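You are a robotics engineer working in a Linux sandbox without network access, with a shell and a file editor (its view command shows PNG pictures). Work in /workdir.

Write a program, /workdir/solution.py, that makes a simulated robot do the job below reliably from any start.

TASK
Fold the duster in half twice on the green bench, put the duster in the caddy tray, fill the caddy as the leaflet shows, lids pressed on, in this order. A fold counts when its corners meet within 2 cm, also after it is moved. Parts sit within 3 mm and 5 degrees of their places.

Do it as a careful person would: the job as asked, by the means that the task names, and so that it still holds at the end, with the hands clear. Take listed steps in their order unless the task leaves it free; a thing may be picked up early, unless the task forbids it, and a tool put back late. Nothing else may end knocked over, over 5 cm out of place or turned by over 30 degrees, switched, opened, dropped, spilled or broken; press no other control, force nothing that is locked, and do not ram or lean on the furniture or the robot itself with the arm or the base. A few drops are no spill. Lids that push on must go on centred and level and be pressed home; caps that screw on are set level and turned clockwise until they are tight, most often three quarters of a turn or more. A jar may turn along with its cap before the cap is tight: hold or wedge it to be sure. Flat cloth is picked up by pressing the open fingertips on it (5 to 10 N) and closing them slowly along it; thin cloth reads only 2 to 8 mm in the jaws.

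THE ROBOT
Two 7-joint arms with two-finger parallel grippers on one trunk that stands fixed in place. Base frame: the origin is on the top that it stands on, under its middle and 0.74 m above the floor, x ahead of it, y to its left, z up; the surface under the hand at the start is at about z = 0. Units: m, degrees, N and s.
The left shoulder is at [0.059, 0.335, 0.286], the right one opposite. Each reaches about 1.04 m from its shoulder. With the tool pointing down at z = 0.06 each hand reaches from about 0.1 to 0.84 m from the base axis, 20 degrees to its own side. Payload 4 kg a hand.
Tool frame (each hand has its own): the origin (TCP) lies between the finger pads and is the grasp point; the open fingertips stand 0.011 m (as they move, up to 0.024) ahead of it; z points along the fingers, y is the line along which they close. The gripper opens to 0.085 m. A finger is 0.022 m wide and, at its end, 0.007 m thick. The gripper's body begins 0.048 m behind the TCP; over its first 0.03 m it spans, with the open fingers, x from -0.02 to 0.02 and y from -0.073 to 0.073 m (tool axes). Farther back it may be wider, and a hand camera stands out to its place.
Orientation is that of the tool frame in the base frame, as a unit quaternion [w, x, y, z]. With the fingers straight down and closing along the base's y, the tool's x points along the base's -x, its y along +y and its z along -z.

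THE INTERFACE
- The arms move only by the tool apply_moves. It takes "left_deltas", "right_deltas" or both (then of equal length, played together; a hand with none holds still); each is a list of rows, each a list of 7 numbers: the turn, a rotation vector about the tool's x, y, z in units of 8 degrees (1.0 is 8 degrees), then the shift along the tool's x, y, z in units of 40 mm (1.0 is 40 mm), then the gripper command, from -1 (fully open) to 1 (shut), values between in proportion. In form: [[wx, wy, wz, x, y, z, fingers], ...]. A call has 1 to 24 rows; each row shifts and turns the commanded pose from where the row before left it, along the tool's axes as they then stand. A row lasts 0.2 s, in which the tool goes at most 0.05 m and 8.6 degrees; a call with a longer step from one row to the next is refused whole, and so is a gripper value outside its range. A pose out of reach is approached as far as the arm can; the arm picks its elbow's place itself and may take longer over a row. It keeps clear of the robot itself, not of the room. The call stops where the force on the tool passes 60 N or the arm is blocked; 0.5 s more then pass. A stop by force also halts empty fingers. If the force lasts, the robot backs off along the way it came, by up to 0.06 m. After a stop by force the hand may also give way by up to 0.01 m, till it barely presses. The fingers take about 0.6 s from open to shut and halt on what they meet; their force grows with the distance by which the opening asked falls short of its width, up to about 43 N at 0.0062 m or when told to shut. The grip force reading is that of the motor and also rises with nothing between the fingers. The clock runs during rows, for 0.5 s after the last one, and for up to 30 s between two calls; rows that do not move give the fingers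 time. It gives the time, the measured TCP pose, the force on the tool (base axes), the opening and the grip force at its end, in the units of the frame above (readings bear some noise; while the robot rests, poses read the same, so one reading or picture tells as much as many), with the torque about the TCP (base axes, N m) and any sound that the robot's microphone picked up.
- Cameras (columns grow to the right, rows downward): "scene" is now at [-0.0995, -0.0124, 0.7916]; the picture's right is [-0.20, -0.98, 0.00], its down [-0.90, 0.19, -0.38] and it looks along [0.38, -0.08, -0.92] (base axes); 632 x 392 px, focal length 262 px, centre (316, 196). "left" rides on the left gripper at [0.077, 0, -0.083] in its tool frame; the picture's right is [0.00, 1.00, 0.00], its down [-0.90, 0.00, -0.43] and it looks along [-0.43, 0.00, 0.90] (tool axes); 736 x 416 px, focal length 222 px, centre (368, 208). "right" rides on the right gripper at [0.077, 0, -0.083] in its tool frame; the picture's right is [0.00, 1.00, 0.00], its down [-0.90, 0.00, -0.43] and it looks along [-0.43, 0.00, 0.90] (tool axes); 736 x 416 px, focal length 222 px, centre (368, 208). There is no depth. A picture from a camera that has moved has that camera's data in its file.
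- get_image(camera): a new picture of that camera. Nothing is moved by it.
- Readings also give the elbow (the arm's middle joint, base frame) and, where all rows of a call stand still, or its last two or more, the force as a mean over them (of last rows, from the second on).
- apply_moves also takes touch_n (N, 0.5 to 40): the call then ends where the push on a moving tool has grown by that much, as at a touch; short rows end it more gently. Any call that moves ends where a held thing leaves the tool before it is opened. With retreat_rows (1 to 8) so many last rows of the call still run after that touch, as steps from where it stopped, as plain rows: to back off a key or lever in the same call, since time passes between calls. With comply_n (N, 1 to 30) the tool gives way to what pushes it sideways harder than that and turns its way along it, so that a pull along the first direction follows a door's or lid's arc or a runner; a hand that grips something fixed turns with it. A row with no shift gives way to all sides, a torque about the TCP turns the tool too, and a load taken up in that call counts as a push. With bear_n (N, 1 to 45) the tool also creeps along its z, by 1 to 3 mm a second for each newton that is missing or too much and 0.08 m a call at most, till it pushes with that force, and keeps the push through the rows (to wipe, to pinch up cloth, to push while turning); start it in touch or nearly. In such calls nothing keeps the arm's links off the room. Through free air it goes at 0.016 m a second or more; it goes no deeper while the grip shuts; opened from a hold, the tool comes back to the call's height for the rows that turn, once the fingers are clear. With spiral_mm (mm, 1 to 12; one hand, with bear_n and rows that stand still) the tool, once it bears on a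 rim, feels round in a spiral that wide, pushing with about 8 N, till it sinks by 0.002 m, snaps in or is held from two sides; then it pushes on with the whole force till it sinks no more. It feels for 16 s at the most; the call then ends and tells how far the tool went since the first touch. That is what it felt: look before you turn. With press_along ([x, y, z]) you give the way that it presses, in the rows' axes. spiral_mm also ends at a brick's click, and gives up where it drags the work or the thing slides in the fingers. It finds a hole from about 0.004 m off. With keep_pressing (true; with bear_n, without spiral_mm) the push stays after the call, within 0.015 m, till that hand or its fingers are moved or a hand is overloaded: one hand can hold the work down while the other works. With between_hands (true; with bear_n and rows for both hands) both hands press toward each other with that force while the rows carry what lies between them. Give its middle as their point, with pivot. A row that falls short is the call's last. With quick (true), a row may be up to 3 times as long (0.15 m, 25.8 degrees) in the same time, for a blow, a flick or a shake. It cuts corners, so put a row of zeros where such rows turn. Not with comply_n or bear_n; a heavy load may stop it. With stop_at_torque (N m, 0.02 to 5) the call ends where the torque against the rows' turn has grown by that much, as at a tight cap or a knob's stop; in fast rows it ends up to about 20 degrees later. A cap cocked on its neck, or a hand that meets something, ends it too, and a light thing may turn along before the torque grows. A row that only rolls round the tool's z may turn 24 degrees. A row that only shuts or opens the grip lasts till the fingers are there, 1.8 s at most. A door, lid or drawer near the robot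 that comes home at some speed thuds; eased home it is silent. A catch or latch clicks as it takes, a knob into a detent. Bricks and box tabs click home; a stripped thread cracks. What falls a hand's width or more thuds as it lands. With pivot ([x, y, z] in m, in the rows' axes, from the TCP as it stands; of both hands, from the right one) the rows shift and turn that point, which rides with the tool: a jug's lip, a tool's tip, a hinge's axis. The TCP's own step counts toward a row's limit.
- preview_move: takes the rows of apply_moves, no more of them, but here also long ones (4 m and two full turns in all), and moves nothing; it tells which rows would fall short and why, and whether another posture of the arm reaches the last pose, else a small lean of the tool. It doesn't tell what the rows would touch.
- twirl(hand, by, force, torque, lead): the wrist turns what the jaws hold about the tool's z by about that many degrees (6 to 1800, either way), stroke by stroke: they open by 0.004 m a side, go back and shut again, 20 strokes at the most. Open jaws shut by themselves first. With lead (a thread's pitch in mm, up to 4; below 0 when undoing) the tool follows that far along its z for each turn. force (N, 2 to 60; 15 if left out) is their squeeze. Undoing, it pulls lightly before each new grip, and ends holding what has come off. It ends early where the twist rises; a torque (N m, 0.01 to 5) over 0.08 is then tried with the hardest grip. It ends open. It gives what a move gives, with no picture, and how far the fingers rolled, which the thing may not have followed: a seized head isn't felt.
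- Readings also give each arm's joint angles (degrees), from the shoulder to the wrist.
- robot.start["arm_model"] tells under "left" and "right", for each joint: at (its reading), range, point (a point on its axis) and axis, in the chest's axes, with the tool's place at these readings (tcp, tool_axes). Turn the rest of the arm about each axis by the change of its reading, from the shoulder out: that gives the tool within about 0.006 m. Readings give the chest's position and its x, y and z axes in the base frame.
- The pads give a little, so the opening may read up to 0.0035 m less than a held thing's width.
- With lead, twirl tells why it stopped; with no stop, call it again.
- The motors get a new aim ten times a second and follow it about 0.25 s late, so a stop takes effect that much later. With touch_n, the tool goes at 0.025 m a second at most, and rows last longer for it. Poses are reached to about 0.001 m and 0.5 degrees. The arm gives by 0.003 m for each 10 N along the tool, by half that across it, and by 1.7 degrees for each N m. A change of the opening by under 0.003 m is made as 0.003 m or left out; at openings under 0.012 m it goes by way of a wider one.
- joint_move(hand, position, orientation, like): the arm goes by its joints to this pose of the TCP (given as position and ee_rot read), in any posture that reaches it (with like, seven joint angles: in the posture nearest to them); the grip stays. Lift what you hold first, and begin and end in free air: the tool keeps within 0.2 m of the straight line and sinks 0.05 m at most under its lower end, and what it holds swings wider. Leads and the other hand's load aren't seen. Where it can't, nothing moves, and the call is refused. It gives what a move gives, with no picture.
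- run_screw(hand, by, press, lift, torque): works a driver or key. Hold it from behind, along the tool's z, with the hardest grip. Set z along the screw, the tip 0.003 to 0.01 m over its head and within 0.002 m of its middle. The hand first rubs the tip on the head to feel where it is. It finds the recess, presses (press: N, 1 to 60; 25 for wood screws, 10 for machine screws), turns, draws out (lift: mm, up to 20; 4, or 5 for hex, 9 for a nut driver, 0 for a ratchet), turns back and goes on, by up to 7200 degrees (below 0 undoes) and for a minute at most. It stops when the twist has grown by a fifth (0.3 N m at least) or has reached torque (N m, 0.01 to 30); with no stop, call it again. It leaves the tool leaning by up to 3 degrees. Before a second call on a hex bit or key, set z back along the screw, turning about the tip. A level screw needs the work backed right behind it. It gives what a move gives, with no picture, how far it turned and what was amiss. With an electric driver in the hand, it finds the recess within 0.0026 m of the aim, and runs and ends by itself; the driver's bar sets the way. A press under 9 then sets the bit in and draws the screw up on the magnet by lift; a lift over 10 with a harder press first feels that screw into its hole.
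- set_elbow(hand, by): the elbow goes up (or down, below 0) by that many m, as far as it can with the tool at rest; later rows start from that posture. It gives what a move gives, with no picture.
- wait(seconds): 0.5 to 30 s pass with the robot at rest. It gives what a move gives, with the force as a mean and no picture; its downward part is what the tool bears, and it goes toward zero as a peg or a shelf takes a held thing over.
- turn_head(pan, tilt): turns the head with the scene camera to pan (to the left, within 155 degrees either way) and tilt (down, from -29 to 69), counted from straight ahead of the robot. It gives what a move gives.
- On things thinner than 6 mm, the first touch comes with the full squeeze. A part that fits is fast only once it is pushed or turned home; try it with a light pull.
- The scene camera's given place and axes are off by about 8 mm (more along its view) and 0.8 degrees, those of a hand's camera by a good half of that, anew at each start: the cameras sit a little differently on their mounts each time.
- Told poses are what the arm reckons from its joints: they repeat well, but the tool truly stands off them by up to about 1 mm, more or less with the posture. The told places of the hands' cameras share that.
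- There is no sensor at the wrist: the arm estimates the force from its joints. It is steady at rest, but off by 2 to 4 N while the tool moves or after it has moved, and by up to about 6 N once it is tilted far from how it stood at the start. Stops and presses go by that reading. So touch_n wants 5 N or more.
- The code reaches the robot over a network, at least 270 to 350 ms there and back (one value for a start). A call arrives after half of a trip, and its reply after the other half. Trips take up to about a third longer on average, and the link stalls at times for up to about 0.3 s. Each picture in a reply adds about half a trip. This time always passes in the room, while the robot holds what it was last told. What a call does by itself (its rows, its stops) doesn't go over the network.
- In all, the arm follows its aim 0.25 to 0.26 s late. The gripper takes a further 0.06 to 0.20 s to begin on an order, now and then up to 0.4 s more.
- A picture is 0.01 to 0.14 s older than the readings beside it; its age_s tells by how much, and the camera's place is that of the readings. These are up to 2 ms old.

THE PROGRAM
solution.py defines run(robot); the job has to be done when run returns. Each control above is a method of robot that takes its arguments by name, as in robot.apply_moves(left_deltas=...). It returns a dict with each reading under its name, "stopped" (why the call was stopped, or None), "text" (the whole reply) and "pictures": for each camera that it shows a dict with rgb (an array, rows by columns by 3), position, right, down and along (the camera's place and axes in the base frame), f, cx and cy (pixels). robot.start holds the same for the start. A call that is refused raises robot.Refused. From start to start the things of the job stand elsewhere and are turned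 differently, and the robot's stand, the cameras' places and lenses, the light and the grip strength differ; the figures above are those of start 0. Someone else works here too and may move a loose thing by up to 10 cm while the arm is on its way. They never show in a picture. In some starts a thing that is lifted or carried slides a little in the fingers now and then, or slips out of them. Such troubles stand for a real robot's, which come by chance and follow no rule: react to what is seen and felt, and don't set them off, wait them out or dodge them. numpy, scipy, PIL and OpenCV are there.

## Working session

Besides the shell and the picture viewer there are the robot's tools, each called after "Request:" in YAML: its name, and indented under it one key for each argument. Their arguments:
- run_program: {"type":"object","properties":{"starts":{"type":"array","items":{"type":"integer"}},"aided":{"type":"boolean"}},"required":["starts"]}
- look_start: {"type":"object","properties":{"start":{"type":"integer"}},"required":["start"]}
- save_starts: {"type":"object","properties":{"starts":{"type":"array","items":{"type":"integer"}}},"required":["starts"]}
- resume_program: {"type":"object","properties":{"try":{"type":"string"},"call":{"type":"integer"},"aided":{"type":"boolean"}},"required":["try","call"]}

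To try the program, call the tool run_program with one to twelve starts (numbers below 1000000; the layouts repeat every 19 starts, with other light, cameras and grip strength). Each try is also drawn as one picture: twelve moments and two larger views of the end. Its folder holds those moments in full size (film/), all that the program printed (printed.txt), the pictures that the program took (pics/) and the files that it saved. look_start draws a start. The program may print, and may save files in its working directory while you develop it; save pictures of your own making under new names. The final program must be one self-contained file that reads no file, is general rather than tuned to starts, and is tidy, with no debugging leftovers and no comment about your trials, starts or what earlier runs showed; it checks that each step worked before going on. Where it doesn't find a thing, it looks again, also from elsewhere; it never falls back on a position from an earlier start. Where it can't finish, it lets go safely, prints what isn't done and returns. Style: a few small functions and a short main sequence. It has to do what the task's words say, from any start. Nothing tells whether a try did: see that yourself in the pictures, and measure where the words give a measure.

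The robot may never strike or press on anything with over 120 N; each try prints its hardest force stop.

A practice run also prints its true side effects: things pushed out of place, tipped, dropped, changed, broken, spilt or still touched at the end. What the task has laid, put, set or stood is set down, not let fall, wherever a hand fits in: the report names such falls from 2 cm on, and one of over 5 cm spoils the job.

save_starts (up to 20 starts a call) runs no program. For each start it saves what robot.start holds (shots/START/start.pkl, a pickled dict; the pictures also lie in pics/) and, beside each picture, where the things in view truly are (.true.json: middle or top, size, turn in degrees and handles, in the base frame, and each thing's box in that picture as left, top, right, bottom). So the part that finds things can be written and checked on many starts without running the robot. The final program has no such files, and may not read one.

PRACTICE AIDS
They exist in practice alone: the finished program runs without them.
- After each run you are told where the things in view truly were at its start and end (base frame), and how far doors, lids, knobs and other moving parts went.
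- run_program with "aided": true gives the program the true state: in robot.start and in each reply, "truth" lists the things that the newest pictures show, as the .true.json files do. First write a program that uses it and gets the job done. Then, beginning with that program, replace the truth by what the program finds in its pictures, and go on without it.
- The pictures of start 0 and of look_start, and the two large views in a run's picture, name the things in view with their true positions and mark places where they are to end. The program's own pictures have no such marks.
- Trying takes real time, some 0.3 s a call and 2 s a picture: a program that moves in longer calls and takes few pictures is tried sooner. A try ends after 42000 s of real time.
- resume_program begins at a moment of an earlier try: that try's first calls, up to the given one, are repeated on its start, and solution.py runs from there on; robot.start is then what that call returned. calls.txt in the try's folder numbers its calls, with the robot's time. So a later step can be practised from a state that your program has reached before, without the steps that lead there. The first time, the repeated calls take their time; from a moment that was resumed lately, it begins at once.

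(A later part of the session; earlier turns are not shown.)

```bash
cd /workdir; cat src/80_cloth_see.py
```

```text
# ---------------------------------------------------------------- seeing the duster

SIDE = 0.292
CELL = 0.001


@dataclass
class Corner:
    """A corner of the duster's outline, with the directions of the two sides that leave it."""
    point: np.ndarray
    sides: np.ndarray
    hemmed: bool = False

    def sides_by(self, direction):
        """Its sides, first the hem that runs more nearly in this direction."""
        return self.sides[np.argsort(-self.sides @ direction)] if self.hemmed else self.sides


def redness(rgb):
    """How much of the hem's colour there is; nothing for any mix of yellow and green."""
    return rgb @ np.float32([1.67, -2.4, 1.15]) / (rgb[..., 0] + 0.15)


def meeting(points, directions):
    """The points at which two lines come closest to each other."""
    along = np.linalg.lstsq(directions.T * [1, -1], points[1] - points[0], rcond=None)[0]
    return points + along[:, None] * directions


def right_angles(picture):
    """The places at which two straight hems meet squarely, as if they lay a little above the bench."""
    hem = (redness(cv2.GaussianBlur(picture.rgb, (0, 0), 0.7)) > 0.25) & (picture.free > 0)
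    for ring in cv2.findContours(hem.astype(np.uint8), cv2.RETR_LIST, cv2.CHAIN_APPROX_NONE)[0]:
        ring = picture.on_level(ring[:, 0], 0.03)
        middles, ends = (np.array([np.roll(ring, k, axis=0), np.roll(ring, -k, axis=0)]) - ring for k in (12, 24))
        spread, straight = angle_between(*ends), angle_between(middles, ends).max(axis=0) < 14
        tips = (spread == ndimage.minimum_filter1d(spread, 25, mode="wrap")) & (np.cross(*ends)[:, 2] < 0)
        for i in np.flatnonzero(tips & straight & (np.abs(spread - 82) < 36)):
            yield Corner(ring[i], unit(ends[:, i]), True)


def raised_corners(pictures):
    """The true corners of the duster that any two of these pictures show standing clear of the bench."""
    sightings = [(picture.camera[:3, 3], corner) for picture in pictures for corner in right_angles(picture)]
    for (eye, a), (other_eye, b) in itertools.combinations(sightings, 2):
        tips = meeting(np.array([eye, other_eye]), np.array([a.point - eye, b.point - other_eye]))
        if norm(tips[0] - tips[1]) < 0.003 and 0.015 < tips[0, 2] < 0.08 and angle_between(a.sides, b.sides).max() < 30:
            yield Corner(tips.mean(axis=0), unit(a.sides + b.sides), True)


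class TopView:
    """The duster seen from straight above. What is not at the given height shifts between pictures and drops out."""

    def __init__(self, pictures, middle, reach=0.3, height=0.002, within=lambda points: True):
        steps = np.arange(-reach, reach, CELL)
        self.origin = level(middle, height) - [reach, reach, 0]
        grid = level(middle, height) + np.stack(np.meshgrid(steps, steps, [0], indexing="ij"), -1)[:, :, 0]
        pixels = [p.project(grid) for p in pictures]
        seen = np.array([grown(p.free, -2)[p.cells(px)] for p, px in zip(pictures, pixels)])
        rgb = np.array([sample(cv2.GaussianBlur(p.rgb, (0, 0), 0.5), px) for p, px in zip(pictures, pixels)])
        warmth = np.where(seen, (np.maximum(rgb[..., 0], 1.22 * rgb[..., 1]) + 0.04) / (rgb[..., 2] + 0.04), 9).min(axis=0)
        beside = ndimage.minimum_filter(cv2.blur(warmth, (5, 5)), 13)
        warm = (warmth > np.minimum(1.15 + 0.72 * beside, 2.45)) & grown(grown(warmth > 2.45, -2), 7) & seen.any(axis=0)
        found = blobs(grown(grown(warm & within(grid), -1), 1), 600)
        if not found:
            raise Trouble("the duster is not in view")
        self.mask = ndimage.binary_fill_holes(grown(grown(found[0], 4), -4))
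        self.whole = np.pad(seen.any(axis=0)[3:-3, 3:-3], 3)[grown(self.mask, 3)].all()
        self.seen = seen.any(axis=0)
        self.flat_hem = np.where(seen, redness(rgb), 1).min(axis=0)
        self.any_hem = np.where(seen, redness(rgb), 0).max(axis=0)
        self.light = np.where(seen, rgb[..., 1] / np.median(rgb[:, self.mask, 1], axis=1)[:, None, None], 9).min(axis=0)
        self.middle = self.points(np.argwhere(self.mask)).mean(axis=0)
        self.area = self.mask.sum() * (CELL / SIDE) ** 2    # as a share of the flat duster's
        self.heaped, self.open = self.area < 0.35, self.area > 0.6
        ring = max(cv2.findContours(self.mask.astype(np.uint8), cv2.RETR_EXTERNAL, cv2.CHAIN_APPROX_NONE)[0], key=len)
        ring = ndimage.gaussian_filter1d(self.points(ring[:, 0, ::-1]), 1.5, axis=0, mode="wrap")
        run = np.r_[0, np.cumsum(norm(np.diff(ring, axis=0)))]
        self.outline = np.transpose([np.interp(np.arange(0, run[-1], CELL), run, column) for column in ring.T])

    def points(self, cells):
        return self.origin + np.c_[cells * CELL, np.zeros(len(cells))]

    def at(self, image, points):
        return sample(image, (points - self.origin)[..., 1::-1] / CELL)

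    def corner(self, i, near, far):
        """Where the outline's stretches from near to far cells before and after its point i meet."""
        ends = self.outline[(i + np.array([[near, far], [-near, -far]])) % len(self.outline)]
        sides = unit(ends[:, 1] - ends[:, 0])
        return Corner(meeting(ends[:, 0], sides)[0], sides)

    def corner_towards(self, direction):
        return self.corner(np.argmax(self.outline @ direction), 14, 45)

    @cached_property
    def corners(self):
        """The outline's right-angled corners. A hemmed one is a true corner of the cloth that lies flat on the bench."""
        steps = unit(self.outline - np.roll(self.outline, 12, axis=0))
        bend = np.cross(steps, np.roll(steps, -12, axis=0))[:, 2]
        corners = []
        for i in np.flatnonzero((bend > 0.75) & (bend == ndimage.maximum_filter1d(bend, 25, mode="wrap"))):
            corner = self.corner(i, 5, 19)
            along, depth = np.meshgrid(np.arange(0.005, 0.02, 0.002), np.arange(0.001, 0.006, 0.001))
            hem = [self.at(self.flat_hem, corner.point + along[..., None] * a + depth[..., None] * b).max(axis=0).mean()
                   for a, b in (corner.sides, corner.sides[::-1])]
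            hemmed = self.hemmed_at(corner.point) if self.open else min(hem) > max(0.22, 0.65 * max(hem))
            if abs(angle_between(*corner.sides) - 95) < 18 and norm(corner.point - self.outline[i]) < 0.006:
                corners.append(replace(corner, hemmed=hemmed))
        return corners

    @cached_property
    def quad(self):
        """Where four straight sides fitted to the outline meet: near right, near left, far left and far right."""
        centre, _, angle = cv2.minAreaRect(np.float32(self.outline[:, :2] / CELL))
        local = ((self.outline - level(centre) * CELL) @ turn(Z, (angle + 45) % 90 - 45))[:, :2]
        local /= local.max(axis=0)
        lines = []
        for k, sign in ((1, -1), (0, -1), (1, 1), (0, 1)):
            side = self.outline[(sign * local[:, k] > np.abs(local[:, 1 - k])) & (np.abs(local[:, 1 - k]) < 0.85)]
            dx, dy, x, y = cv2.fitLine(np.float32(side[:, :2] / CELL), cv2.DIST_HUBER, 0, 0.01, 0.01).ravel()
            lines.append(np.cross((x, y, 1), (dx, dy, 0)))
        meetings = np.cross(lines, np.roll(lines, -1, axis=0))
        return meetings / meetings[:, 2:] * [CELL, CELL, 0]

    @property
    def size(self):
        """The lengths of the near, left, far and right side."""
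        return norm(np.roll(self.quad, -1, axis=0) - self.quad)

    @property
    def skew(self):
        """By how much the diagonals differ."""
        return np.ptp(norm(self.quad[:2] - self.quad[2:]))

    @property
    def waviness(self):
        """How far the outline strays from the straight sides, away from the corners."""
        ends = np.roll(self.quad, -1, axis=0)
        off = np.abs(np.cross(unit(ends - self.quad), self.outline[:, None] - ends)[..., 2]).min(axis=1)
        return off[norm(self.outline[:, None] - self.quad).min(axis=1) > 0.03].max(initial=0)

    @cached_property
    def hem_depth(self):
        """How far inside the outline a hem lies at most."""
        depth = ndimage.distance_transform_edt(self.mask)[self.any_hem > 0.25]
        return np.sort(np.r_[np.zeros(20), depth])[-20] * CELL

    @cached_property
    def rim(self):
        """For each millimetre of the outline its outward normal, and whether it shows a hem."""
        normals = np.cross(unit(np.roll(self.outline, -4, axis=0) - np.roll(self.outline, 4, axis=0)), Z)
        hem = np.max([self.at(self.any_hem, self.outline - inset * normals) for inset in np.arange(-0.002, 0.008, 0.001)], axis=0)
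        return normals, hem > 0.2

    def hemmed_at(self, point):
        return np.roll(self.rim[1], 19 - np.argmin(norm(self.outline - point)))[:39].mean() > 0.88

    def folds(self):
        """The normals of those parts of the outline that show no hem."""
        return self.rim[0][~self.rim[1]]

    def slack(self, corner):
        """By how much the distances from a corner to the other true corners fall short of those in a flat duster."""
        spans = np.array([norm(other.point - corner.point) for other in self.corners if other.hemmed and other is not corner])
        return np.maximum(SIDE * np.sqrt(1 + (spans > 1.1 * SIDE)) - spans, 0).sum() * corner.hemmed

    @property
    def flaws(self):
        """2 if a corner is missing, 1 if the duster is only creased or pulled out of square, 0 if it lies quite flat."""
        return 2 if sum(corner.hemmed for corner in self.corners) < 4 else int(self.area < 0.988 or self.skew > 0.005)

    @property
    def tucked_under(self):
        """Whether the duster lies open, with folds in its outline but no flap on top."""
        return bool(self.open and self.hem_depth < 0.02 and len(self.folds()) > 25)

    def tucks(self):
        """For each corner that lies under the open duster: the nearest point of its fold, the way out, and the fold's length."""
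        seen = np.array([c.point for c in self.corners if c.hemmed])
        if not self.open or self.hem_depth > 0.02 or len(seen) < 2:
            return
        quarters = np.round([(bearing(p - self.middle) - bearing(seen[0] - self.middle)) / 90 for p in seen]).astype(int) % 4
        square = np.array([heading(90 * k) for k in range(4)]) * SIDE / np.sqrt(2)
        model, found = square[quarters] - square[quarters].mean(axis=0), seen - seen.mean(axis=0)
        square = square @ turn(Z, bearing((np.sum(model * found), np.cross(model, found)[:, 2].sum()))).T
        places = square + (seen - square[quarters]).mean(axis=0)
        if norm(places[quarters] - seen).max() < 0.02:
            for k in set(range(4)) - set(quarters):
                fold = self.outline[np.argmin(norm(self.outline - places[k]))]
                if 0.005 < norm(places[k] - fold) < 0.045:
                    yield fold, unit(places[k] - fold + 0.05 * square[k]), CELL * np.sum(norm(self.outline[~self.rim[1]] - fold) < 0.03)

    def hem_ends(self):
        """Where straight stretches of hem begin along the outline, as if the cloth had corners there."""
        normals, hemmed = self.rim
        for sign in (1, -1):
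            ahead = (np.arange(len(hemmed))[:, None] + sign * np.arange(40)) % len(hemmed)
            outward = unit(normals[ahead].sum(axis=1))
            straight = (hemmed[ahead] & (angle_between(normals[ahead], outward[:, None]) < 35)).mean(axis=1) > 0.85
            for i in np.flatnonzero(straight & ~np.roll(straight, sign)):
                for j in ahead[i, [16, 36]]:
                    yield Corner(self.outline[j], np.array([sign * np.cross(Z, outward[j]), -outward[j]]))

    def one_hem(self, a, b):
        """Whether the outline runs as one hem, fairly straight, between these two of its points."""
        i, j = sorted(np.argmin(norm(self.outline - point)) for point in (a, b))
        between = min(self.rim[1][i:j], np.r_[self.rim[1][j:], self.rim[1][:i]], key=len)
        return between.mean() > 0.8 and norm(a - b) > 0.85 * CELL * len(between)

    def plain(self, corner, along, inward):
        """Whether the cloth shows no other edge or fold where a pinch beside a corner would take it."""
        depths = np.arange(0.014, 0.07, 0.002)[:, None]
        patch = corner.point + depths * inward + np.arange(0.014, 0.03, 0.002)[:, None, None] * along
        beyond = corner.point + depths * inward - (0.005 + 0.25 * depths) * along
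        shading = self.at(self.light, patch).mean(axis=0)
        return (self.at(self.mask, patch).min() > 0.5 and self.at(self.any_hem, patch).max() < 0.25
                and np.abs(shading[3:] - shading[:-3]).max() < 0.07 and not (corner.hemmed and self.at(self.mask, beyond).any()))

    def flat_from(self, edge, sides):
        """Whether a whole edge lies flat, and the sides that leave it in these directions do so to beyond their middles."""
        along, inward, steps = unit(edge[1] - edge[0]), unit(sides.sum(axis=0)), np.linspace(0, 1, 60)[:, None]

        def border(image, inset):
            a, b = edge + inset * (inward + [along, -along])
            return self.at(image, np.concatenate([a + 0.165 * steps * sides[0], b + 0.165 * steps * sides[1], a + steps * (b - a)]))

        hem = np.max([border(self.any_hem, inset) for inset in np.arange(-0.003, 0.009, 0.001)], axis=0)
        shading = self.at(self.light, edge[0] + steps * (edge[1] - edge[0]) + np.arange(0.012, 0.11, 0.002)[:, None, None] * inward)
        return (abs(norm(edge[1] - edge[0]) - SIDE) < 0.012 and np.abs(angle_between(sides, along) - 90).max() < 7
                and border(self.mask, 0.008).min() > 0.5 > border(self.mask, -0.008).max() and np.mean(hem > 0.2) > 0.92
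                and np.median(np.abs(shading[3:] - shading[:-3]).max(axis=0)) < 0.14)

    @cached_property
    def middle_line(self):
        """The ends of the line for the first fold, if one half of the duster lies flat; else None."""
        for edge, other in (self.quad[[[2, 3], [1, 0]]], self.quad[[[1, 0], [2, 3]]]):
            if self.flat_from(edge, unit(other - edge)):
                return edge + SIDE / 2 * unit(other - edge)
        return None

    @cached_property
    def layers(self):
        """2 or 4 if the duster lies neatly folded once or twice; else None."""
        for layers, sizes, short in ((2, (1, 1, 2, 2), 0.021), (4, (1, 1, 1, 1), 0.016)):
            if (self.waviness < 0.012 and self.hem_depth < short
                    and np.abs(np.sort(self.size) - np.multiply(sizes, SIDE / 2) - 0.003).max() < 0.014):
                return layers
        return None
```

```bash
cd /workdir; cat dev/notes.py; echo ------; cat dev/exp20.py; echo -----; cat dev/exp16.py; echo ----; cat dev/tidy.py; echo ----; cat dev/build.sh; echo ---; cat dev/pp.sh; echo ---; cat dev/seq.py; echo; cat dev/ed.py
```

```text
STARTS={0: [0.4246, 0.1769, 0.2967], 1: [0.4418, 0.1262, 0.2593], 2: [0.4563, 0.056, 0.2677], 3: [0.4394, 0.1358, 0.2863], 4: [0.4511, 0.089, 0.2742], 5: [0.4522, 0.0832, 0.3067], 6: [0.3758, 0.0249, 0.2672], 7: [0.4154, 0.1979, 0.2984], 8: [0.3738, 0.0318, 0.3255], 9: [0.4453, 0.1134, 0.2506], 10: [0.5443, 0.2646, 0.2614], 11: [0.4461, 0.1124, 0.2299], 12: [0.5435, 0.009, 0.3041], 13: [0.4335, 0.1531, 0.2801], 14: [0.5361, 0.0898, 0.2304], 15: [0.3685, 0.0771, 0.3325], 16: [0.4225, 0.181, 0.3017], 17: [0.4461, 0.1124, 0.2301], 18: [0.5351, 0.0937, 0.2929]}
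def which(rig): return min(STARTS,key=lambda s:norm(np.subtract(STARTS[s],rig.robot.start['left_position'])))
def mm(a): return str(np.round(np.array(a)*1000).astype(int).tolist()).replace(', ',',')
def tc(rig):
    t=true_things(rig,'duster') if rig.robot.truth else None
    return (np.array(t[0]['own_corners']),t[0]) if t else (None,None)
def cnote(rig,tag,hands,cam='left'):
    if not rig.robot.truth: return
    rig.robot.get_image(camera=cam); C,t=tc(rig)
    if C is None: return
    log('   ',tag,rig.robot.n,[rig.width(h) for h in hands],mm(C-tips_of(rig,list(hands))[0]*[1,1,0]))
def vnote(rig,view):
    C,t=tc(rig); s=''; layers=view.layers
    if C is not None:
        D=norm(C[:,None]-C); s=f"open {t['lies_open']} "
        if layers==2: s+='GAP '+mm([np.sort(D[i])[1] for i in (1,3)])+' z'+mm(C[:,2])
        elif layers==4 or D.max()<.08: s+='GAP '+mm(D.max())+' '+mm(C-C[2]*[1,1,0])
        elif t['lies_open']>.8: s+=f'D{norm(C[0]-C[2])*1000:.0f}/{norm(C[1]-C[3])*1000:.0f} q{np.ptp(norm(view.quad[:2]-view.quad[2:]))*1000:.0f} a{view.area:.3f} off '+mm([norm((C-q)[:,:2]).min() for q in view.quad])+' z'+mm(C[:,2])+' '+''.join('h' if c.hemmed else '-' for c in view.corners)
        else: s+=' '.join(f"{np.argmin(norm(C-c.point))}{'h' if c.hemmed else '-'}{norm(C-c.point).min()*1000:.0f}" for c in view.corners)
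    log('VIEW',rig.robot.n,'t',round(rig.robot.t),'L',layers,mm(view.middle[:2]-[0,rig.room.board[1,3]]),*([mm(view.size),'w',mm(view.waviness),'hem',mm(view.hem_depth)] if view.waviness<.03 else []),s)
def truth_of(rig,part,m):
    T=rig.robot.truth or []; T=T['things'] if isinstance(T,dict) else T
    T=[t for t in T if t['name'].split()[-1]==part.name.split()[-1] and t['name'].split()[0] in('small','polish','shine') and ('bottle' not in part.name or part.name in t['name'])]
    return min(T,key=lambda t:norm(m-t['centre'])) if T else None
def note(rig,tag,part,frame,q,ref):
    m=part.middle(frame); T=truth_of(rig,part,m)
    log(' ',tag,rig.robot.n,'q',round(q,2),'d',((m-part.middle(ref))*1000).round(1),'ang',round(angle_between(frame[:3,2],ref[:3,2]),1),*(['true-est',((T['centre']-m)*1000).round(1),'tilt',T['tilt']] if T else []))
def xnote(rig):
    if not rig.robot.truth: return log('DONE',round(rig.robot.t))
    rig.robot.get_image(camera='scene'); T=rig.robot.truth; c=np.array([t for t in T if t['name']=='care caddy'][0]['centre']); out=[]
    for p in rig.parts:
        g=level(c)+p.middle(p.home); t=truth_of(rig,p,g); out.append(f"{norm(g-t['centre'])*1000:.0f}/{t['tilt']}" if t else '?')
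    C,t=tc(rig); log('DONE',round(rig.robot.t),*out,*(['gap',mm(norm(C[:,None]-C).max()),mm(np.subtract(t['centre'],c))] if t else []))
def pnote(rig,part):
    if not rig.robot.truth: return
    if part.frame is None: return log('  est none',part.name)
    m=part.middle(part.frame); T=truth_of(rig,part,m)
    log('  est',part.name,mm(m-rig.room.board[:3,3]),'tilt',round(angle_between(part.frame[:3,2],Z)),'dir',round(bearing(part.frame[:3,2])),*(['true-est',mm(T['centre']-m),T['tilt'],T['yaw']] if T else []))
def lower_middle(self, middle, inward):
    """The middle of the doubled duster's lower layer along its open edge. Where that layer juts out, the hems look wider."""
    depths, offset = np.arange(-0.012, 0.023, 0.0005), 0
    for along in np.outer([1, -1], np.cross(Z, inward)):
        lines = middle + np.outer(SIDE / 2 - depths, along) + np.arange(0.014, 0.04, 0.002)[:, None, None] * inward
        hem = self.at(self.any_hem + self.flat_hem, lines).mean(axis=0).clip(0.201) - 0.2
        offset += along * (np.average(depths, weights=hem) + 0.0005 * self.at(self.mask, lines).mean(axis=0).sum())
    return middle + np.clip(offset, -0.004, 0.004)
def hem_distances(picture, tips):
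    """How far off the nearest hems lie to either side of the left one of two pinches. A pinch that takes too much of a layer draws its hem in."""
    along, steps = unit(level(tips[0] - tips[1])), np.arange(0.08, 0.16, 0.001)
    starts = level(tips[0], 0.004) - np.arange(0, 0.02, 0.004)[:, None, None] * along
    strips = np.array([starts + np.outer(side * steps, np.cross(along, Z)) for side in (1, -1)])
    hem = redness(sample(picture.rgb, picture.project(strips))) > 0.25
    return np.median(steps[hem.argmax(axis=-1)], axis=1)
------
EX={'n':0}
_overview=overview
def overview(*a,**k):
    EX['n']+=1
    if EX['n']>30: raise SystemExit
    return _overview(*a,**k)
_run=run
def run(robot):
    import resource
    with suppress(SystemExit): _run(robot)
    log('RSS',resource.getrusage(resource.RUSAGE_SELF).ru_maxrss//1000)
-----
EX={'n':0}
_overview=overview
def overview(*a,**k):
    EX['n']+=1
    if EX['n']>20: raise SystemExit
    return _overview(*a,**k)
def fill_caddy(rig): pass
_run=run
def run(robot):
    import resource
    with suppress(SystemExit): _run(robot)
    log('RSS',resource.getrusage(resource.RUSAGE_SELF).ru_maxrss//1000)
----
import glob,re
out=[]
for f in sorted(glob.glob('/workdir/src/*.py')):
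    for l in open(f).read().splitlines():
        if re.match(r'\s*(log|note|cnote|vnote|xnote|pnote)\(',l) or l.endswith('#dev'): continue
        out.append(l)
s='\n'.join(out)+'\n'
s=re.sub(r'\n{4,}','\n\n\n',s); s=re.sub(r'\n+(# -{20,})',r'\n\n\n\1',s)
open('/tmp/tidy.py','w').write(s); compile(s,'solution.py','exec'); open('/workdir/solution.py','w').write(s); print(len(s.split('\n')),'lines')
----
#!/bin/bash
cd /workdir; cat $(ls src/*.py | grep -v 99_) dev/devlib.py "$@" > solution.py; python3 -m py_compile solution.py
python3 dev/dups.py; python3 -m pyflakes solution.py 2>/dev/null | grep -i undefined; true
---
for d in runs/$1_start*; do echo "== ${d#*start} $(grep -E 'ACT .*=|ACT sk' $d/log.txt | cut -c13- | tr '\n' ' ')"; sed -n '/ACT sk/,$p' $d/log.txt | grep -E "${2:-#}|TROUBLE|CRASH" | cut -c14-150; grep VIEW $d/log.txt | tail -1 | sed 's/.*GAP/   GAP/' | cut -c1-100; done
---
# seq.py RUN [starts] : one line per try with the course of the cloth work
import sys,re,glob
for run in sorted(glob.glob(f'runs/{sys.argv[1]}_start*'),key=lambda r:int(r.split('start')[1])):
    s=run.split('start')[1]
    if sys.argv[2:] and s not in sys.argv[2:]: continue
    out=[]
    for l in open(run+'/log.txt'):
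        l=re.sub(r'^\[ *\d+\]','',l).strip()
        if m:=re.match(r'VIEW (\d+) t \d+ L (\w+)(.*)',l):
            o=re.search(r'open ([\d.]+)',l); g=re.search(r'GAP (\S+)',l)
            out.append(f"{m[1]}:"+(f"L{m[2]}" if m[2]!='None' else '')+(f"g{g[1]}" if g else o[1][1:] if o and o[1][0]=='0' else o[1] if o else '')+(h[1] if (h:=re.search(r'\] ([h-]+)$',l)) else ''))
        elif l.startswith('DONE'): out.append(l)
        elif l.startswith('drag'): out.append('d')
        elif l.startswith('hung 0'): out.append('S')
        elif l.startswith('ACT'): out.append(l[4:])
        elif l.startswith(('TROUBLE','END','CRASH')): out.append('!'+('slip' if 'left the tool' in l else 'empty' if 'nothing' in l else ' '.join(l.split()[2:6])))
    out=[x for i,x in enumerate(out) if not i or x!=out[i-1]]
    print(s,' '.join(out)[:700])

def sub(p,*pairs):
    p=p if '/' in p else [f for f in __import__('glob').glob('/workdir/src/*.py') if p in f][0]
    s=open(p).read()
    for a,b in zip(pairs[::2],pairs[1::2]):
        assert s.count(a)==1,(p,a,s.count(a)); s=s.replace(a,b)
    open(p,'w').write(s)
def swap(p,**new):
    import re
    p=[f for f in __import__('glob').glob('/workdir/src/*.py') if p in f][0]; s=open(p).read()
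    for name,text in new.items():
        m=re.search(r'^def '+name+r'\(.*?(?=^def |^class |^# ---|^@|\Z)',s,re.S|re.M); s=s[:m.start()]+(text.strip('\n')+'\n\n\n' if text else '')+s[m.end():]
    open(p,'w').write(s.rstrip('\n')+'\n')
```

```bash
cd /workdir; bash dev/pp.sh 105 | cut -c1-220; grep -h "# lifted" runs/105*/log.txt runs/102*/log.txt | cut -c1-120
```

```text
== 228 off=3 sk0.2 
 up 118 [597,63] u [-138,137,140,-135] v [4,-2,1,3] z [3,3,1,1]
 lifted 123 [39,63] u [-95,116,130,-93] v [37,12,8,34] z [3,2,3,1]
   GAP 50 [[49,11,1],[22,-1,1],[0,0,1],[37,6,4]]
== 234 off=-3 sk1.1 
 up 120 [605,31] u [-139,134,136,-136] v [1,-5,-5,-1] z [3,3,1,1]
 lifted 125 [43,31] u [-98,98,98,-96] v [30,21,24,26] z [3,3,1,1]
   GAP 10 [[-2,-4,25],[3,-1,19],[0,0,21],[-5,-6,23]]
== 236 lo=46,zz=6 sk0.2 
 up 122 [456,53] u [-137,136,139,-137] v [1,-5,-4,1] z [3,3,1,1]
 lifted 127 [40,53] u [-114,113,117,-113] v [19,13,16,18] z [3,3,1,1]
   GAP 11 [[2,-3,24],[9,0,19],[0,0,19],[-1,-4,22]]
== 241 off=0 sk-0.6 
 up 116 [609,36] u [-134,137,137,-136] v [3,-5,-2,2] z [2,3,1,1]
 lifted 121 [40,36] u [-96,96,100,-109] v [31,25,28,24] z [2,3,1,1]
   GAP 34 [[14,27,1],[9,4,1],[0,0,1],[0,-4,5]]
== 243 ro=45,up=15,off=3 sk0.8 
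 up 151 [604,60] u [-145,139,141,-142] v [8,7,8,6] z [3,4,1,1]
 lifted 156 [60,60] u [-112,112,116,-109] v [31,28,29,29] z [3,4,1,1]
   GAP 8 [[2,-1,25],[6,1,19],[0,0,22],[1,-3,23]]
== 247 up=16,zz=9,off=3 sk1.6 
 up 134 [603,36] u [-136,129,133,-133] v [1,-1,1,0] z [3,3,1,1]
 lifted 139 [52,36] u [-97,98,101,-96] v [29,23,26,28] z [3,3,1,1]
   GAP 11 [[1,-2,24],[8,2,19],[0,0,20],[-1,-3,24]]
== 252 ro=45,up=15,zz=4 sk0.1 
 up 293 [604,56] u [-144,142,140,-142] v [12,4,4,11] z [3,11,7,1]
 lifted 298 [40,56] u [-130,130,128,-129] v [22,15,15,19] z [3,12,8,1]
   GAP 9 [[4,0,25],[6,2,19],[0,0,20],[-1,-2,23]]
== 253 up=16,zz=9,off=-3 sk0.1 
 up 138 [595,31] u [-135,136,137,-135] v [0,-6,-4,-2] z [3,3,1,1]
 lifted 143 [51,31] u [-113,116,118,-114] v [15,10,12,13] z [2,3,1,1]
   GAP 13 [[7,-2,24],[11,3,19],[0,0,20],[0,-3,22]]
== 255 up=16,zz=9 sk0.8 
 up 123 [605,31] u [-136,131,134,-136] v [0,-9,-7,-1] z [3,3,1,1]
 lifted 128 [40,31] u [-114,100,108,-115] v [16,13,15,13] z [3,3,1,1]
   GAP 14 [[2,-3,24],[11,1,19],[0,0,20],[-2,-4,22]]
== 256 lo=46,zz=6,off=-3 sk0.1 
 up 154 [461,36] u [-137,136,138,-138] v [4,-3,-3,3] z [3,3,1,1]
 lifted 159 [64,36] u [-114,115,118,-115] v [22,15,16,21] z [3,3,1,1]
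   GAP 14 [[2,-1,23],[10,4,19],[0,0,21],[-2,-2,22]]
== 260 lo=46,zz=6,off=3 sk-0.7 
 up 121 [456,31] u [-138,144,144,-141] v [-1,-10,-6,-2] z [3,3,1,1]
 lifted 126 [99,31] u [-119,131,134,-133] v [15,-1,2,5] z [2,3,1,1]
LE the fingers closed on nothing
[ 1129] VIEW 160 t 380 L None [560,367] open 0.31 3-119 1-199 0-134 2h3
== 262 ro=45,up=15,off=-3 sk-1.5 
 up 152 [596,32] u [-141,141,141,-139] v [13,2,6,11] z [3,4,1,2]
 lifted 157 [48,32] u [-114,112,113,-112] v [33,25,29,29] z [3,4,1,1]
   GAP 8 [[2,-1,25],[6,0,19],[0,0,23],[0,-3,24]]
[  874]     # lifted 123 [39,63] u [-95,116,130,-93] v [37,12,8,34] z [3,2,3,1]
[  931]     # lifted 125 [43,31] u [-98,98,98,-96] v [30,21,24,26] z [3,3,1,1]
[  916]     # lifted 127 [40,53] u [-114,113,117,-113] v [19,13,16,18] z [3,3,1,1]
[  892]     # lifted 121 [40,36] u [-96,96,100,-109] v [31,25,28,24] z [2,3,1,1]
[  960]     # lifted 156 [60,60] u [-112,112,116,-109] v [31,28,29,29] z [3,4,1,1]
[  890]     # lifted 139 [52,36] u [-97,98,101,-96] v [29,23,26,28] z [3,3,1,1]
[ 1404]     # lifted 298 [40,56] u [-130,130,128,-129] v [22,15,15,19] z [3,12,8,1]
[ 1006]     # lifted 143 [51,31] u [-113,116,118,-114] v [15,10,12,13] z [2,3,1,1]
[  864]     # lifted 128 [40,31] u [-114,100,108,-115] v [16,13,15,13] z [3,3,1,1]
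[ 1046]     # lifted 159 [64,36] u [-114,115,118,-115] v [22,15,16,21] z [3,3,1,1]
[  918]     # lifted 126 [99,31] u [-119,131,134,-133] v [15,-1,2,5] z [2,3,1,1]
[  945]     # lifted 157 [48,32] u [-114,112,113,-112] v [33,25,29,29] z [3,4,1,1]
[  486]     # lifted 140 [115,35] u [-120,102,122,-118] v [18,20,16,16] z [3,2,3,1]
[  653]     # lifted 165 [7,59] u [-148,143,146,-145] v [10,7,7,8] z [3,3,1,1]
[  492]     # lifted 130 [43,32] u [-115,116,126,-113] v [22,10,8,20] z [3,3,1,1]
[  727]     # lifted 165 [48,36] u [-98,97,97,-98] v [30,26,29,28] z [3,3,1,1]
[  590]     # lifted 123 [45,36] u [-110,112,115,-108] v [38,29,31,36] z [3,3,1,1]
[  698]     # lifted 147 [37,53] u [-97,116,115,-115] v [37,20,23,24] z [1,3,1,1]
[  516]     # lifted 127 [37,31] u [-116,110,112,-117] v [20,18,23,16] z [2,3,1,1]
[  484]     # lifted 130 [67,53] u [-132,129,132,-132] v [23,15,17,21] z [3,3,1,1]
[  494]     # lifted 126 [43,52] u [-131,129,131,-129] v [25,20,21,23] z [3,3,1,1]
[  548]     # lifted 146 [44,37] u [-119,113,112,-124] v [17,21,23,12] z [3,3,1,1]
[  495]     # lifted 130 [56,47] u [-134,130,132,-131] v [23,17,19,23] z [3,3,1,1]
[  690]     # lifted 151 [31,31] u [-113,112,128,-127] v [37,33,24,26] z [1,3,1,1]
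```

```bash
cd /workdir; python3 dev/seq.py 101; echo; python3 dev/seq.py 105 252 243; echo; cat runs/{09*,10*}/log.txt | grep -E "VIEW.* L 2 " | python3 -c "
import sys,re,numpy as np
S=np.array([sorted(eval(re.findall(r'\[[\d,]+\]',l.split(' L 2 ')[1])[1])) for l in sys.stdin]); print(len(S),np.percentile(S,[0,2,50,98,100],axis=0))"; cat runs/{09*,10*}/log.txt | grep -E "VIEW.* L 4 " | python3 -c "
import sys,re,numpy as np
R=[]
for l in sys.stdin:
    g=re.search(r'GAP (\d+)',l)
    if g: R.append((int(g[1]),sorted(eval(re.findall(r'\[[-\d,]+\]',l.split(' L 4 ')[1])[1])),int(re.search(r'hem (\d+)',l)[1]),int(re.search(r' w (\d+)',l)[1])))
R.sort(); print(len(R)); [print(r) for r in R[-16:]]
S=np.array([r[1] for r in R if r[0]<20]); print(np.percentile(S,[0,2,50,98,100],axis=0))"; cat runs/{09*,10*}/log.txt | grep -E "VIEW.* L None .*GAP" | sed 's/.*L None//' | cut -c1-80 | sort -t'G' -k2 | head -30
```

```text
247 29:.25 d 49:.6 d 64:.98hhhh Q14 81:.99hhhh Q5 98:.99hhhh Q6 115:1.0hhhh 139:L2g[2,4] sk1.4 G[39,128,128,43] 173:L4g12 192:L4g12 DONE 1033 2/0 1/0 1/0 1/0 1/0 1/0 1/0 1/0 1/0 gap 11 [-4,83,-5]
248 33:.2 P[19] 56:.34 d 69:.57 d 83:.84h-h- d 97:.86hh- d 111:.89hh T52[37] 131:.85h-h d 149:.89hh d 163:.9hh T56[33] 183:.87h-h d 197:.89hh d 211:.9hh T54[33] 231:.86h-h d 248:.89hh d 262:.9hh d 276:.89hh d 290:.9hh s19F+[19,19] 315:.77 d 329:.8 S-[22,22] 354:.8 d 369:.8 d 383:.8 d 397:.8 428:L2g[31,10] sk-2.0 G[39,134,127,41] 462:L4g22 483:g32 H[63] 499:.25 d 512:.25 d 528:.25 d 542:.27 d
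250 29:.23 d 50:.54 d 64:.81h-hh d 78:.91hhh d 96:.91h-hh d 110:.92hhh d 128:.92hhh S-[24,49] 153:.8 d 170:1.0hhhh d 184:1.0hhhh 214:L2g[1,4] sk0.3 G[39,129,129,56] 249:L4g18 270:L4g20 DONE 1021 1/0 2/0 1/0 1/0 0/0 0/0 1/0 1/0 1/0 gap 19 [-8,88,-4]
251 29:.21 d 49:.54 d 63:.95hhh d 77:.97hh-h T38[37] 97:.92hhh d 111:.99hh-h d 126:.99hh-h T22x[28] 146:.94hhh d 160:1.0hhhh 184:L2g[11,4] sk1.1 G[39,113,128,28] G[39,113,127,37] 230:L4g24 249:L4g21 !brush does not sit DONE 1157 1/0 1/0 1/0 0/0 0/0 1/0 1/0 1/0 1/0 gap 21 [-13,82,-5]
252 29:.25 d 49:.55 d 63:.95hh-h d 82:.96hhh T40[60] 103:.91hh-h d 117:.98hhhh Q6 134:1.0hhhh 158:L2g[10,7] sk-0.3 G[39,129,129,48] 192:L4g12 211:L4g7 DONE 1073 1/0 1/0 1/0 1/0 1/0 1/0 1/0 1/0 0/0 gap 7 [-8,86,-5]
253 31:.25 d 50:.55 d 64:.98hhhh Q20 82:.99hhhh 107:L2g[2,3] sk1.1 G[39,127,128,44] 141:L4g15 160:L4g12 DONE 842 2/0 1/0 1/0 1/0 1/0 0/0 0/0 1/0 1/0 gap 12 [-6,82,-5]
255 34:.25 d 53:.57 d 67:.98hhhh Q21 84:1.0hhhh 108:L2g[2,2] sk-0.1 G[39,126,128,37] 142:g36 d 162:g35 s10-[19,43] 192:L4g144 212:g79 H[40] 228:.37 d 242:.43 d 256:.45 s21+[47,47] 283:.51 d 298:.59 d 312:.59 s19+[19,93] 339:.66 d 353:.66 s18+[25,25] 379:.83hh d 395:.94hh d 409:.95hh T26[37] 429:.95hh d 443:.96hhh d 459:.98hhh T7x[19] 479:.94hhh d 493:.96hhh d 510:.97hhh T16x[19] 530:.93hhh d 544:.98hhh d 558:.97hhh d 572:.97hhh d
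256 32:.22 d 51:.49 d 65:.73 d 79:.87hhh d 92:.95hh-h d 106:.99hhhh 134:L2g[2,3] sk0.0 G[39,128,129,64] 168:L4g15 189:L4g14 DONE 817 1/0 1/0 0/0 1/0 0/0 1/0 1/0 1/0 1/0 gap 14 [-12,81,-5]
258 31:.25 d 51:.54 d 65:.84hhh d 80:.98hh-h d 95:.96hhh d 114:.98hhh T44[65] 137:.95hhh d 151:1.0hhhh 177:L2g[11,2] sk-0.6 G[39,130,127,51] 213:L4g13 234:L4g9 DONE 877 2/0 2/0 1/0 1/0 0/0 0/0 1/0 1/0 1/0 gap 9 [-7,88,-5]
259 32:.21 P[16] 52:.38 d 66:.73 d 80:.74 d 97:.77 d 111:.92-hhh d 126:.97hhhh Q27 143:1.0hhhh 168:L2g[5,10] sk-2.0 G[39,129,123,35] 202:g19 d 222:L4g14 s10-[47,55] 250:.54 d 264:.58 d 278:.59 d 293:.61 d 307:.62 s9+[47,66] 336:.51 d 350:.56 d 364:.59 d 378:.6 d 392:.59 s14+[23,70] 419:.59 d 433:.68 d 447:.73 d 461:.77 d 480:.77 d 494:.78 d 510:.79 s18F+[74,43] 535:.7 d 551:.75 d
260 29:.21 P[0] !duster is not in 52:.22 d 71:.49 d 85:.8 d 99:.96hhhh Q21 116:1.0hhhh 140:L2g[4,3] sk1.8 G[39,127,129,24] G[39,115,114,37] 186:g26 d 206:g25 H[24] 222:.44 d 236:.49 d 250:.5 s24-[27,20] 274:.43 d 288:.5 d 302:.5 s24-[51,17] 326:.44 d 340:.47 d 355:.51 d 369:.51 s23-[75,17] 394:.49 d 407:.5 H[20] 422:.28 d 435:.3 H[61] 451:.3 d 466:.31 s14-[68,54] !duster is not in 494:.18 d 508:.21 d 523:.21 s12+[27,71] 552:.28 d 566:.3 d
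262 30:.23 d 53:.59 d 67:.91hhh d 81:.96hhhh d 96:.97hhhh Q17 114:1.0hhhh 138:L2g[5,4] sk0.5 G[39,128,128,43] 172:L4g15 191:L4g17 DONE 922 1/0 2/0 1/0 1/0 0/0 1/0 1/0 1/0 0/0 gap 16 [-3,84,-5]

243 29:.23 d 48:.59 d 62:.93hh-h d 78:.99hhhh Q8 96:1.0hhhh Q7 113:1.0hhhh 137:L2g[5,4] ro=45,up=15,off=3 sk0.8 170:L4g11 189:L4g8
252 31:.25 d 50:.56 d 66:.94hhh d 82:.96hh-h T42[32] 102:.91hh-h d 116:.97hh-h d 133:.98hhh T32[32] 153:.92hhh d 167:.98hh-h d 181:.99hh-h T29[52] 200:.95hhh d 213:.99hh-h d 227:.99hh-h d 241:.99hh-h d 255:1.0hhhh 279:L2g[6,4] ro=45,up=15,zz=4 sk0.1 312:L4g12 331:L4g9

60 [[145.   147.   290.   294.  ]
 [146.   147.18 291.   294.  ]
 [147.5  149.   293.   295.5 ]
 [149.   150.   295.   301.82]
 [149.   150.   295.   304.  ]]
65
(18, [148, 148, 148, 154], 7, 2)
(18, [149, 150, 151, 153], 6, 1)
(19, [145, 149, 151, 155], 9, 1)
(20, [147, 152, 152, 158], 13, 1)
(20, [149, 152, 154, 156], 10, 2)
(21, [146, 146, 153, 160], 12, 2)
(21, [147, 148, 157, 162], 13, 4)
(22, [147, 149, 150, 154], 7, 2)
(22, [148, 148, 152, 153], 6, 1)
(24, [144, 150, 150, 152], 6, 2)
(24, [147, 147, 150, 157], 9, 3)
(27, [146, 150, 152, 162], 15, 2)
(28, [145, 151, 152, 159], 11, 1)
(32, [150, 152, 155, 156], 10, 1)
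(110, [146, 147, 151, 154], 7, 4)
(144, [136, 139, 144, 152], 5, 6)
[[142.   147.   147.   150.  ]
 [143.02 147.   148.   150.02]
 [147.   150.   151.   153.  ]
 [149.   151.   154.   158.  ]
 [149.   152.   156.   162.  ]]
 [344,317] [158,152,142,150] w 1 hem 16 open 0.26 GAP 19 [[17,9,1],[7,3,2],[0,0,
 [413,86] [148,164,152,151] bl [1,13,5,7] w 4 hem 16 open 0.27 GAP 23 [[14,7,21]
 [387,327] [148,163,148,150] w 1 hem 16 open 0.27 GAP 24 [[-4,-2,3],[3,-6,1],[0,
 [560,370] [152,162,146,146] w 1 hem 20 open 0.27 GAP 25 [[12,21,4],[10,11,1],[0
 [345,319] [159,162,144,150] w 1 hem 17 open 0.28 GAP 26 [[20,17,1],[15,3,1],[0,
 [350,327] [150,164,148,152] w 2 hem 16 open 0.28 GAP 29 [[14,15,1],[24,10,1],[0
 [356,315] [154,166,147,148] w 2 hem 14 open 0.27 GAP 31 [[-8,-5,4],[3,-2,1],[0,
 [366,75] [165,156,149,148] w 8 hem 21 open 0.28 GAP 32 [[-18,-21,33],[-10,-11,1
 [559,373] [162,163,144,145] w 2 hem 24 open 0.28 GAP 34 [[14,27,1],[9,4,1],[0,0
 [361,323] [165,161,147,152] w 1 hem 22 open 0.29 GAP 34 [[23,17,1],[7,-1,1],[0,
 [363,317] [167,164,143,151] w 17 hem 23 open 0.29 GAP 35 [[26,18,1],[10,-1,1],[
 [557,368] [159,171,148,146] w 1 hem 19 open 0.28 GAP 35 [[7,-6,3],[12,4,1],[0,0
 [340,318] [153,166,149,150] w 2 hem 15 open 0.27 GAP 36 [[-4,-3,1],[12,-3,1],[0
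 [358,321] [174,176,143,131] w 23 hem 27 open 0.28 GAP 49 [[41,27,1],[23,6,1],[0
 [318,489] [173,171,145,131] w 22 hem 25 open 0.28 GAP 50 [[49,11,1],[22,-1,1],[
 [369,88] [167,164,163,146] bl [3,18,15,3] w 18 hem 24 open 0.28 GAP 58 [[4,0,22
 [395,76] [193,137,153,158] w 17 hem 41 open 0.29 GAP 79 [[13,-19,44],[23,31,19]
```

```bash
cd /workdir; cat src/30_rig.py
```

```text
class Rig:
    """The robot with what it knows of its surroundings: it plans, moves and looks."""

    def __init__(self, robot):
        self.robot, self.state = robot, robot.start
        self.arms = {h: Arm(robot.start["arm_model"][h], robot.start["chest position"]) for h in HANDS}
        self.opening = dict.fromkeys(HANDS, FULL_OPEN)      # the opening last asked for
        self.mount = {}                                     # corrections before and after a camera's told place
        self.white = {}                                     # each camera's white balance
        self.room, self.parts, self.heard = None, [], []

    def tool(self, hand):
        w, x, y, z = self.state[hand + "_ee_rot"]
        return pose(self.state[hand + "_position"], Rotation.from_quat([x, y, z, w]).as_matrix())

    def joints(self, hand):
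        return np.radians(self.state[hand + "_joint angles"])

    def width(self, hand):
        return self.state[hand + "_grip_width"]

    def force(self, hand):
        return np.array(self.state[hand + "_wrist_force"])

    # planning

    def body(self, hand, q):
        tool, points, _ = self.arms[hand].forward(q)
        return arm_balls(points[:, [1, 3, 5]], tool, hand_balls(self.opening[hand]))

    def gaps(self, centres, radii, ignore=()):
        """Smallest gap from sets of balls to the room and the loose things."""
        distances = [self.room.distance(centres)]
        for part in self.parts:
            if part.frame is not None and part not in ignore:
                distances.append(part.shape.solids[0].distance(apply(inv(part.frame), centres)))
        return (np.min(distances, axis=0) - radii).min(axis=-1)

    def own_gaps(self, centres, radii):
        """Smallest gap from an arm to both shoulder columns and to itself."""
        columns = np.array([self.arms[h].points[1] - Z * z for h in HANDS for z in np.arange(0, 0.29, 0.04)])
        return np.minimum(ball_gap(centres[:, 11:], radii[11:], columns, np.full(len(columns), 0.056)),
                          ball_gap(centres[:, 21:], radii[21:], centres[:, :7], np.full(7, 0.055)))

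    def clearance(self, hand, q, ignore=()):
        """Smallest gap to the room, the loose things and the robot itself, per posture. Parts or hands may be ignored."""
        centres, radii = self.body(hand, q)
        gaps, other = [self.gaps(centres, radii, ignore), self.own_gaps(centres, radii)], HANDS[hand == "left"]
        if other not in ignore:
            gaps.append(ball_gap(centres, radii + 0.01, *self.body(other, self.joints(other)[None])))
        return np.min(gaps, axis=0)

    def stances(self, holds, square):
        """Poses for a series of holds, each of which gives per hand the place of the shut fingertips, yaw, lean and roll.

        As far as reach and room demand, a hand leans and rolls further, by the same all through; a square hand only leans.
        Also gives the worst shortfall, in metres."""
        hands, shut = list(holds[0]), hand_balls(0.02)[hand_balls(0.02)[:, 2] < -0.015]

        def poses(extra):
            return [np.array([pose(tip, downward(yaw, lean + more[0], roll + more[1])) @ pose(-Z * fingertip(0))
                              for tip, yaw, lean, roll in (hold[hand] for hold in holds)])
                    for hand, more in zip(hands, extra.reshape(-1, 2) * [1, not square])]

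        def shortfalls(extra):
            bodies, short = [], []
            for hand, tools in zip(hands, poses(extra)):
                joints = self.arms[hand].elbow_up(tools)
                centres, radii = arm_balls(joints, tools, shut)
                span = norm(joints[:, 2] - joints[:, 0])
                short += [span - 0.68, 0.31 - span, 0.012 - (self.room.distance(centres) - radii).min(axis=1)]
                bodies += [centres, radii]
            return np.maximum(short + ([0.03 - ball_gap(*bodies)] if len(hands) > 1 else []), 0).ravel()

        extra = optimize.least_squares(lambda x: np.r_[x, 5000 * shortfalls(x)], np.zeros(2 * len(hands)), max_nfev=40).x
        return [dict(zip(hands, frames)) for frames in zip(*poses(extra))], shortfalls(extra).max()

    def follow(self, hand, q, rows, gap, ignore=()):
        """Trace rows from each posture; gives the postures on the way and the joint slack (below 0: no good)."""
        arm, trace, fine = self.arms[hand], [q], np.ones(len(q), bool)
        for frame in rows[1:]:
            q = q.copy()
            if fine.any():
                q[fine], fine[fine] = arm.solve(frame, q[fine], 6)
            fine &= np.abs(q - trace[-1]).max(axis=1) < 0.45
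            trace.append(q)
        trace, ramp = np.stack(trace, axis=1), 0.003 * (np.arange(len(rows)) - 2)
        slack = np.where(fine, arm.slack(trace[:, 1:]).min(axis=1), -1)
        for i in np.flatnonzero(slack > 0):
            gaps = self.clearance(hand, trace[i], ignore)
            if (gaps < np.minimum(gap, np.minimum(gaps[0] + ramp, max(gaps[-1], 0.007) + ramp[::-1]))).any():
                slack[i] = -1
        return trace, slack

    def traces(self, hand, rows, ignore=()):
        """The ways in which the arm can play these rows, best first, and their merits."""
        arm, q = self.arms[hand], self.arms[hand].postures(rows[0])
        q = q[(arm.slack(q) > 0) & (self.clearance(hand, q, ignore) > 0.002)] if len(q) else q
        if len(q) == 0:
            return q[:, None], []
        trace, slack = self.follow(hand, q, rows, -0.002, ignore)
        elbows = arm.forward(trace.reshape(-1, 7))[1][:, 3].reshape(len(q), -1, 3)
        merit = (np.minimum(slack, 20) + 40 * elbows[:, 0, 2] + 400 * self.room.distance(elbows).min(axis=1).clip(max=0.125)
                 - 3 * np.abs(q - self.joints(hand)).max(axis=1))
        order = [i for i in np.argsort(-merit) if slack[i] > 0]
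        return trace[order], merit[order]

    def way(self, hand, frames, ignore=()):
        """A clear way to the first pose, in a posture from which straight moves lead through the others, or None.

        It has three parts: straight legs, postures to swing through, and straight legs again."""
        here, q, work = self.tool(hand), self.joints(hand)[None], rough_rows(frames)[0]
        for top in (0, 0.1, 0.135, 0.17, 0.22):
            legs = [raised(here, top), raised(frames[0], top), frames[0]]
            trace, slack = self.follow(hand, q, rough_rows([here, *legs])[0], 0.012)
            if slack[0] > 0 and self.follow(hand, trace[:, -1], work, -0.002, ignore)[1][0] > 2:
                return legs, [], []
        for start, end in ((0.15, 0.15), (0.15, 0), (0, 0.15), (0.25, 0.15)):
            trace, slack = self.follow(hand, q, rough_rows([here, raised(here, start)])[0], 0.012)
            goals = self.traces(hand, rough_rows([raised(frames[0], end), *frames])[0], ignore)[0][:, 0]
            if (slack[0] > 0 or start == 0) and (swings := self.swing_route(hand, trace[0, -1], goals)):
                return [raised(here, start)], swings, [raised(frames[0], end), frames[0]]
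        return None

    def paired_postures(self, paths):
        """Postures from which both arms can play their paths together without meeting."""
        options = [self.traces(h, rows, ignore=HANDS) for h, rows in zip(HANDS, rough_rows(*(paths[h] for h in HANDS)))]
        bodies = [[self.body(h, trace[::2]) for trace in traces[:20]] for h, (traces, _) in zip(HANDS, options)]
        best, chosen = -np.inf, None
        for (i, left), (j, right) in itertools.product(*map(enumerate, bodies)):
            merit = options[0][1][i] + options[1][1][j]
            if merit + 30 > best and (gap := ball_gap(*left, *right).min()) > 0.012 and merit + min(500 * gap, 30) > best:
                best, chosen = merit + min(500 * gap, 30), {"left": options[0][0][i, 0], "right": options[1][0][j, 0]}
        return chosen

    def swing_route(self, hand, q, goals):
        """Postures, joined by clear joint moves, that lead from one to any of the goal postures."""
        if len(goals) == 0:
            return None
        arm, rng = self.arms[hand], np.random.default_rng(1)
        gaps = [self.clearance(hand, p[None])[0] for p in (q, goals[0])]

        def clear(a, b, margin):
            path = np.linspace(a, b, 3 + int(np.abs(b - a).max() / 0.06))
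            away = np.minimum(np.abs(path - q).max(axis=1), np.abs(path[:, None] - np.array(goals)).max(axis=2).min(axis=1))
            return (self.clearance(hand, path) > np.minimum(margin, min(gaps) - 0.004 + 0.1 * away)).all()

        for goal in goals[:8]:
            if clear(q, goal, 0.025):
                return [goal]
        for margin in (0.025, 0.008):
            trees = [[q]], [[goal] for goal in goals[:8]]    # routes that lead away from either end
            for attempt in range(500):
                middle = q + rng.random() * (goals[attempt % len(goals[:8])] - q) + np.radians([0, -15, 0, 0, 0, 0, 0])
                via = np.clip(middle + rng.normal(0, 0.15 + attempt / 700, 7), arm.low + 0.2, arm.high - 0.2)
                if self.clearance(hand, via[None])[0] > margin:
                    nearest = [sorted(tree, key=lambda route: len(route) + 2 * norm(route[-1] - via))[:2] for tree in trees]
                    out, back = (next((route + [via] for route in routes if clear(route[-1], via, margin)), None) for routes in nearest)
                    if out and back:
                        return out[1:-1] + back[::-1]
                    if out or back:
                        trees[not out].append(out or back)
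        return None

    # moving

    def command(self, hand):
        return 1 - 2 * self.opening[hand] / FULL_OPEN

    def play(self, rows, **options):
        """Run rows, and make sure that nothing cut them short but a touch or a seat that they felt for."""
        for first in range(0, len(next(iter(rows.values()))), 24):
            self.state = self.robot.apply_moves(
                **{h + "_deltas": np.asarray(r, float)[first:first + 24].tolist() for h, r in rows.items()}, **options)
            self.heard.append(str(self.state.get("heard")))
            stop = self.state["stopped"] or next((f"{k}: {v}" for k, v in self.state.items() if "out of reach" in k), None)
            if stop and ("as much as was asked" in stop or "it sank" in stop):
                return True
            if stop:
                raise (Slipped if "left the tool" in stop else Trouble)(stop)
        return False

    def glide(self, paths, speed=0.15, spin=30, **options):
        """Move hands together along straight legs, starting and ending gently. Tells whether a touch ended it."""
        frames = spaced([np.array([self.tool(h), *p]) for h, p in paths.items()], speed, spin, ease="touch_n" not in options)
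        rows = {}
        for hand, path in zip(paths, frames):
            steps = inv(path[:-1]) @ path[1:]
            rows[hand] = np.c_[Rotation.from_matrix(steps[:, :3, :3]).as_rotvec(degrees=True) / 8, steps[:, :3, 3] / 0.04,
                               np.full(len(steps), self.command(hand))]
        return self.play(rows, **options)

    def jaws(self, openings, rows=1, **options):
        """Bring the fingers to these openings, spread over so many rows."""
        moves = {}
        for hand, opening in openings.items():
            before = 1 - 2 * min(self.width(hand), FULL_OPEN) / FULL_OPEN
            self.opening[hand] = opening
            moves[hand] = np.c_[np.zeros((rows, 6)), np.linspace(before, self.command(hand), rows + 1)[1:].clip(-1, 1)]
        self.play(moves, **options)

    def swing(self, hand, goal):
        """Go to a posture by the joints, in pieces short enough to stay near the straight line."""
        q = self.joints(hand)
        tools = self.arms[hand].forward(np.linspace(q, goal, 15))[0]
        line = np.linspace(tools[0, :3, 3], tools[-1, :3, 3], 15)
        if norm(tools[:, :3, 3] - line).max() > 0.14 or tools[:, 2, 3].min() < line[:, 2].min() - 0.035:
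            self.swing(hand, (q + goal) / 2)
            return self.swing(hand, goal)
        x, y, z, w = Rotation.from_matrix(tools[-1, :3, :3]).as_quat().tolist()
        try:
            self.state = self.robot.joint_move(hand=hand, position=tools[-1, :3, 3].tolist(), orientation=[w, x, y, z],
                                               like=np.degrees(goal).tolist())
        except self.robot.Refused as refusal:
            raise Trouble(f"joint move refused: {refusal}") from None
        if self.state["stopped"]:
            raise Trouble(self.state["stopped"])

    def go(self, hand, way):
        before, swings, after = way
        if len(before) and np.abs(np.array(before) - self.tool(hand)).max() > 0.002:
            self.glide({hand: before}, 0.2, 40)
        for q in swings:
            self.swing(hand, q)
        if len(after):
            self.glide({hand: after}, 0.2, 40)

    def travel(self, hand, *frames, ignore=()):
        """Go through free air to the first pose, ready to go on through the others."""
        if not (way := self.way(hand, frames, ignore)):
            raise NoRoom(f"the {hand} arm has no clear way to {frames[0][:3, 3].round(2)}")
        self.go(hand, way)

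    def line_up(self, paths):
        """Bring one hand or both to the start of their paths."""
        if len(paths) == 1:
            return self.travel(*paths, *next(iter(paths.values())))
        goals = self.paired_postures(paths)
        for hand in HANDS:
            if not goals or not (swings := self.swing_route(hand, self.joints(hand), [goals[hand]])):
                raise NoRoom("the arms cannot work together there")
            self.go(hand, ([], swings, paths[hand][:1]))

    def settle(self, hand, frame, within=0.0005):
        """Take out what is left of the error after a move."""
        for _ in range(3):
            error = inv(self.tool(hand)) @ frame
            if norm(error[:3, 3]) < within and Rotation.from_matrix(error[:3, :3]).magnitude() < 12 * within:
                return
            self.glide({hand: [frame]}, 0.05, 15)
```

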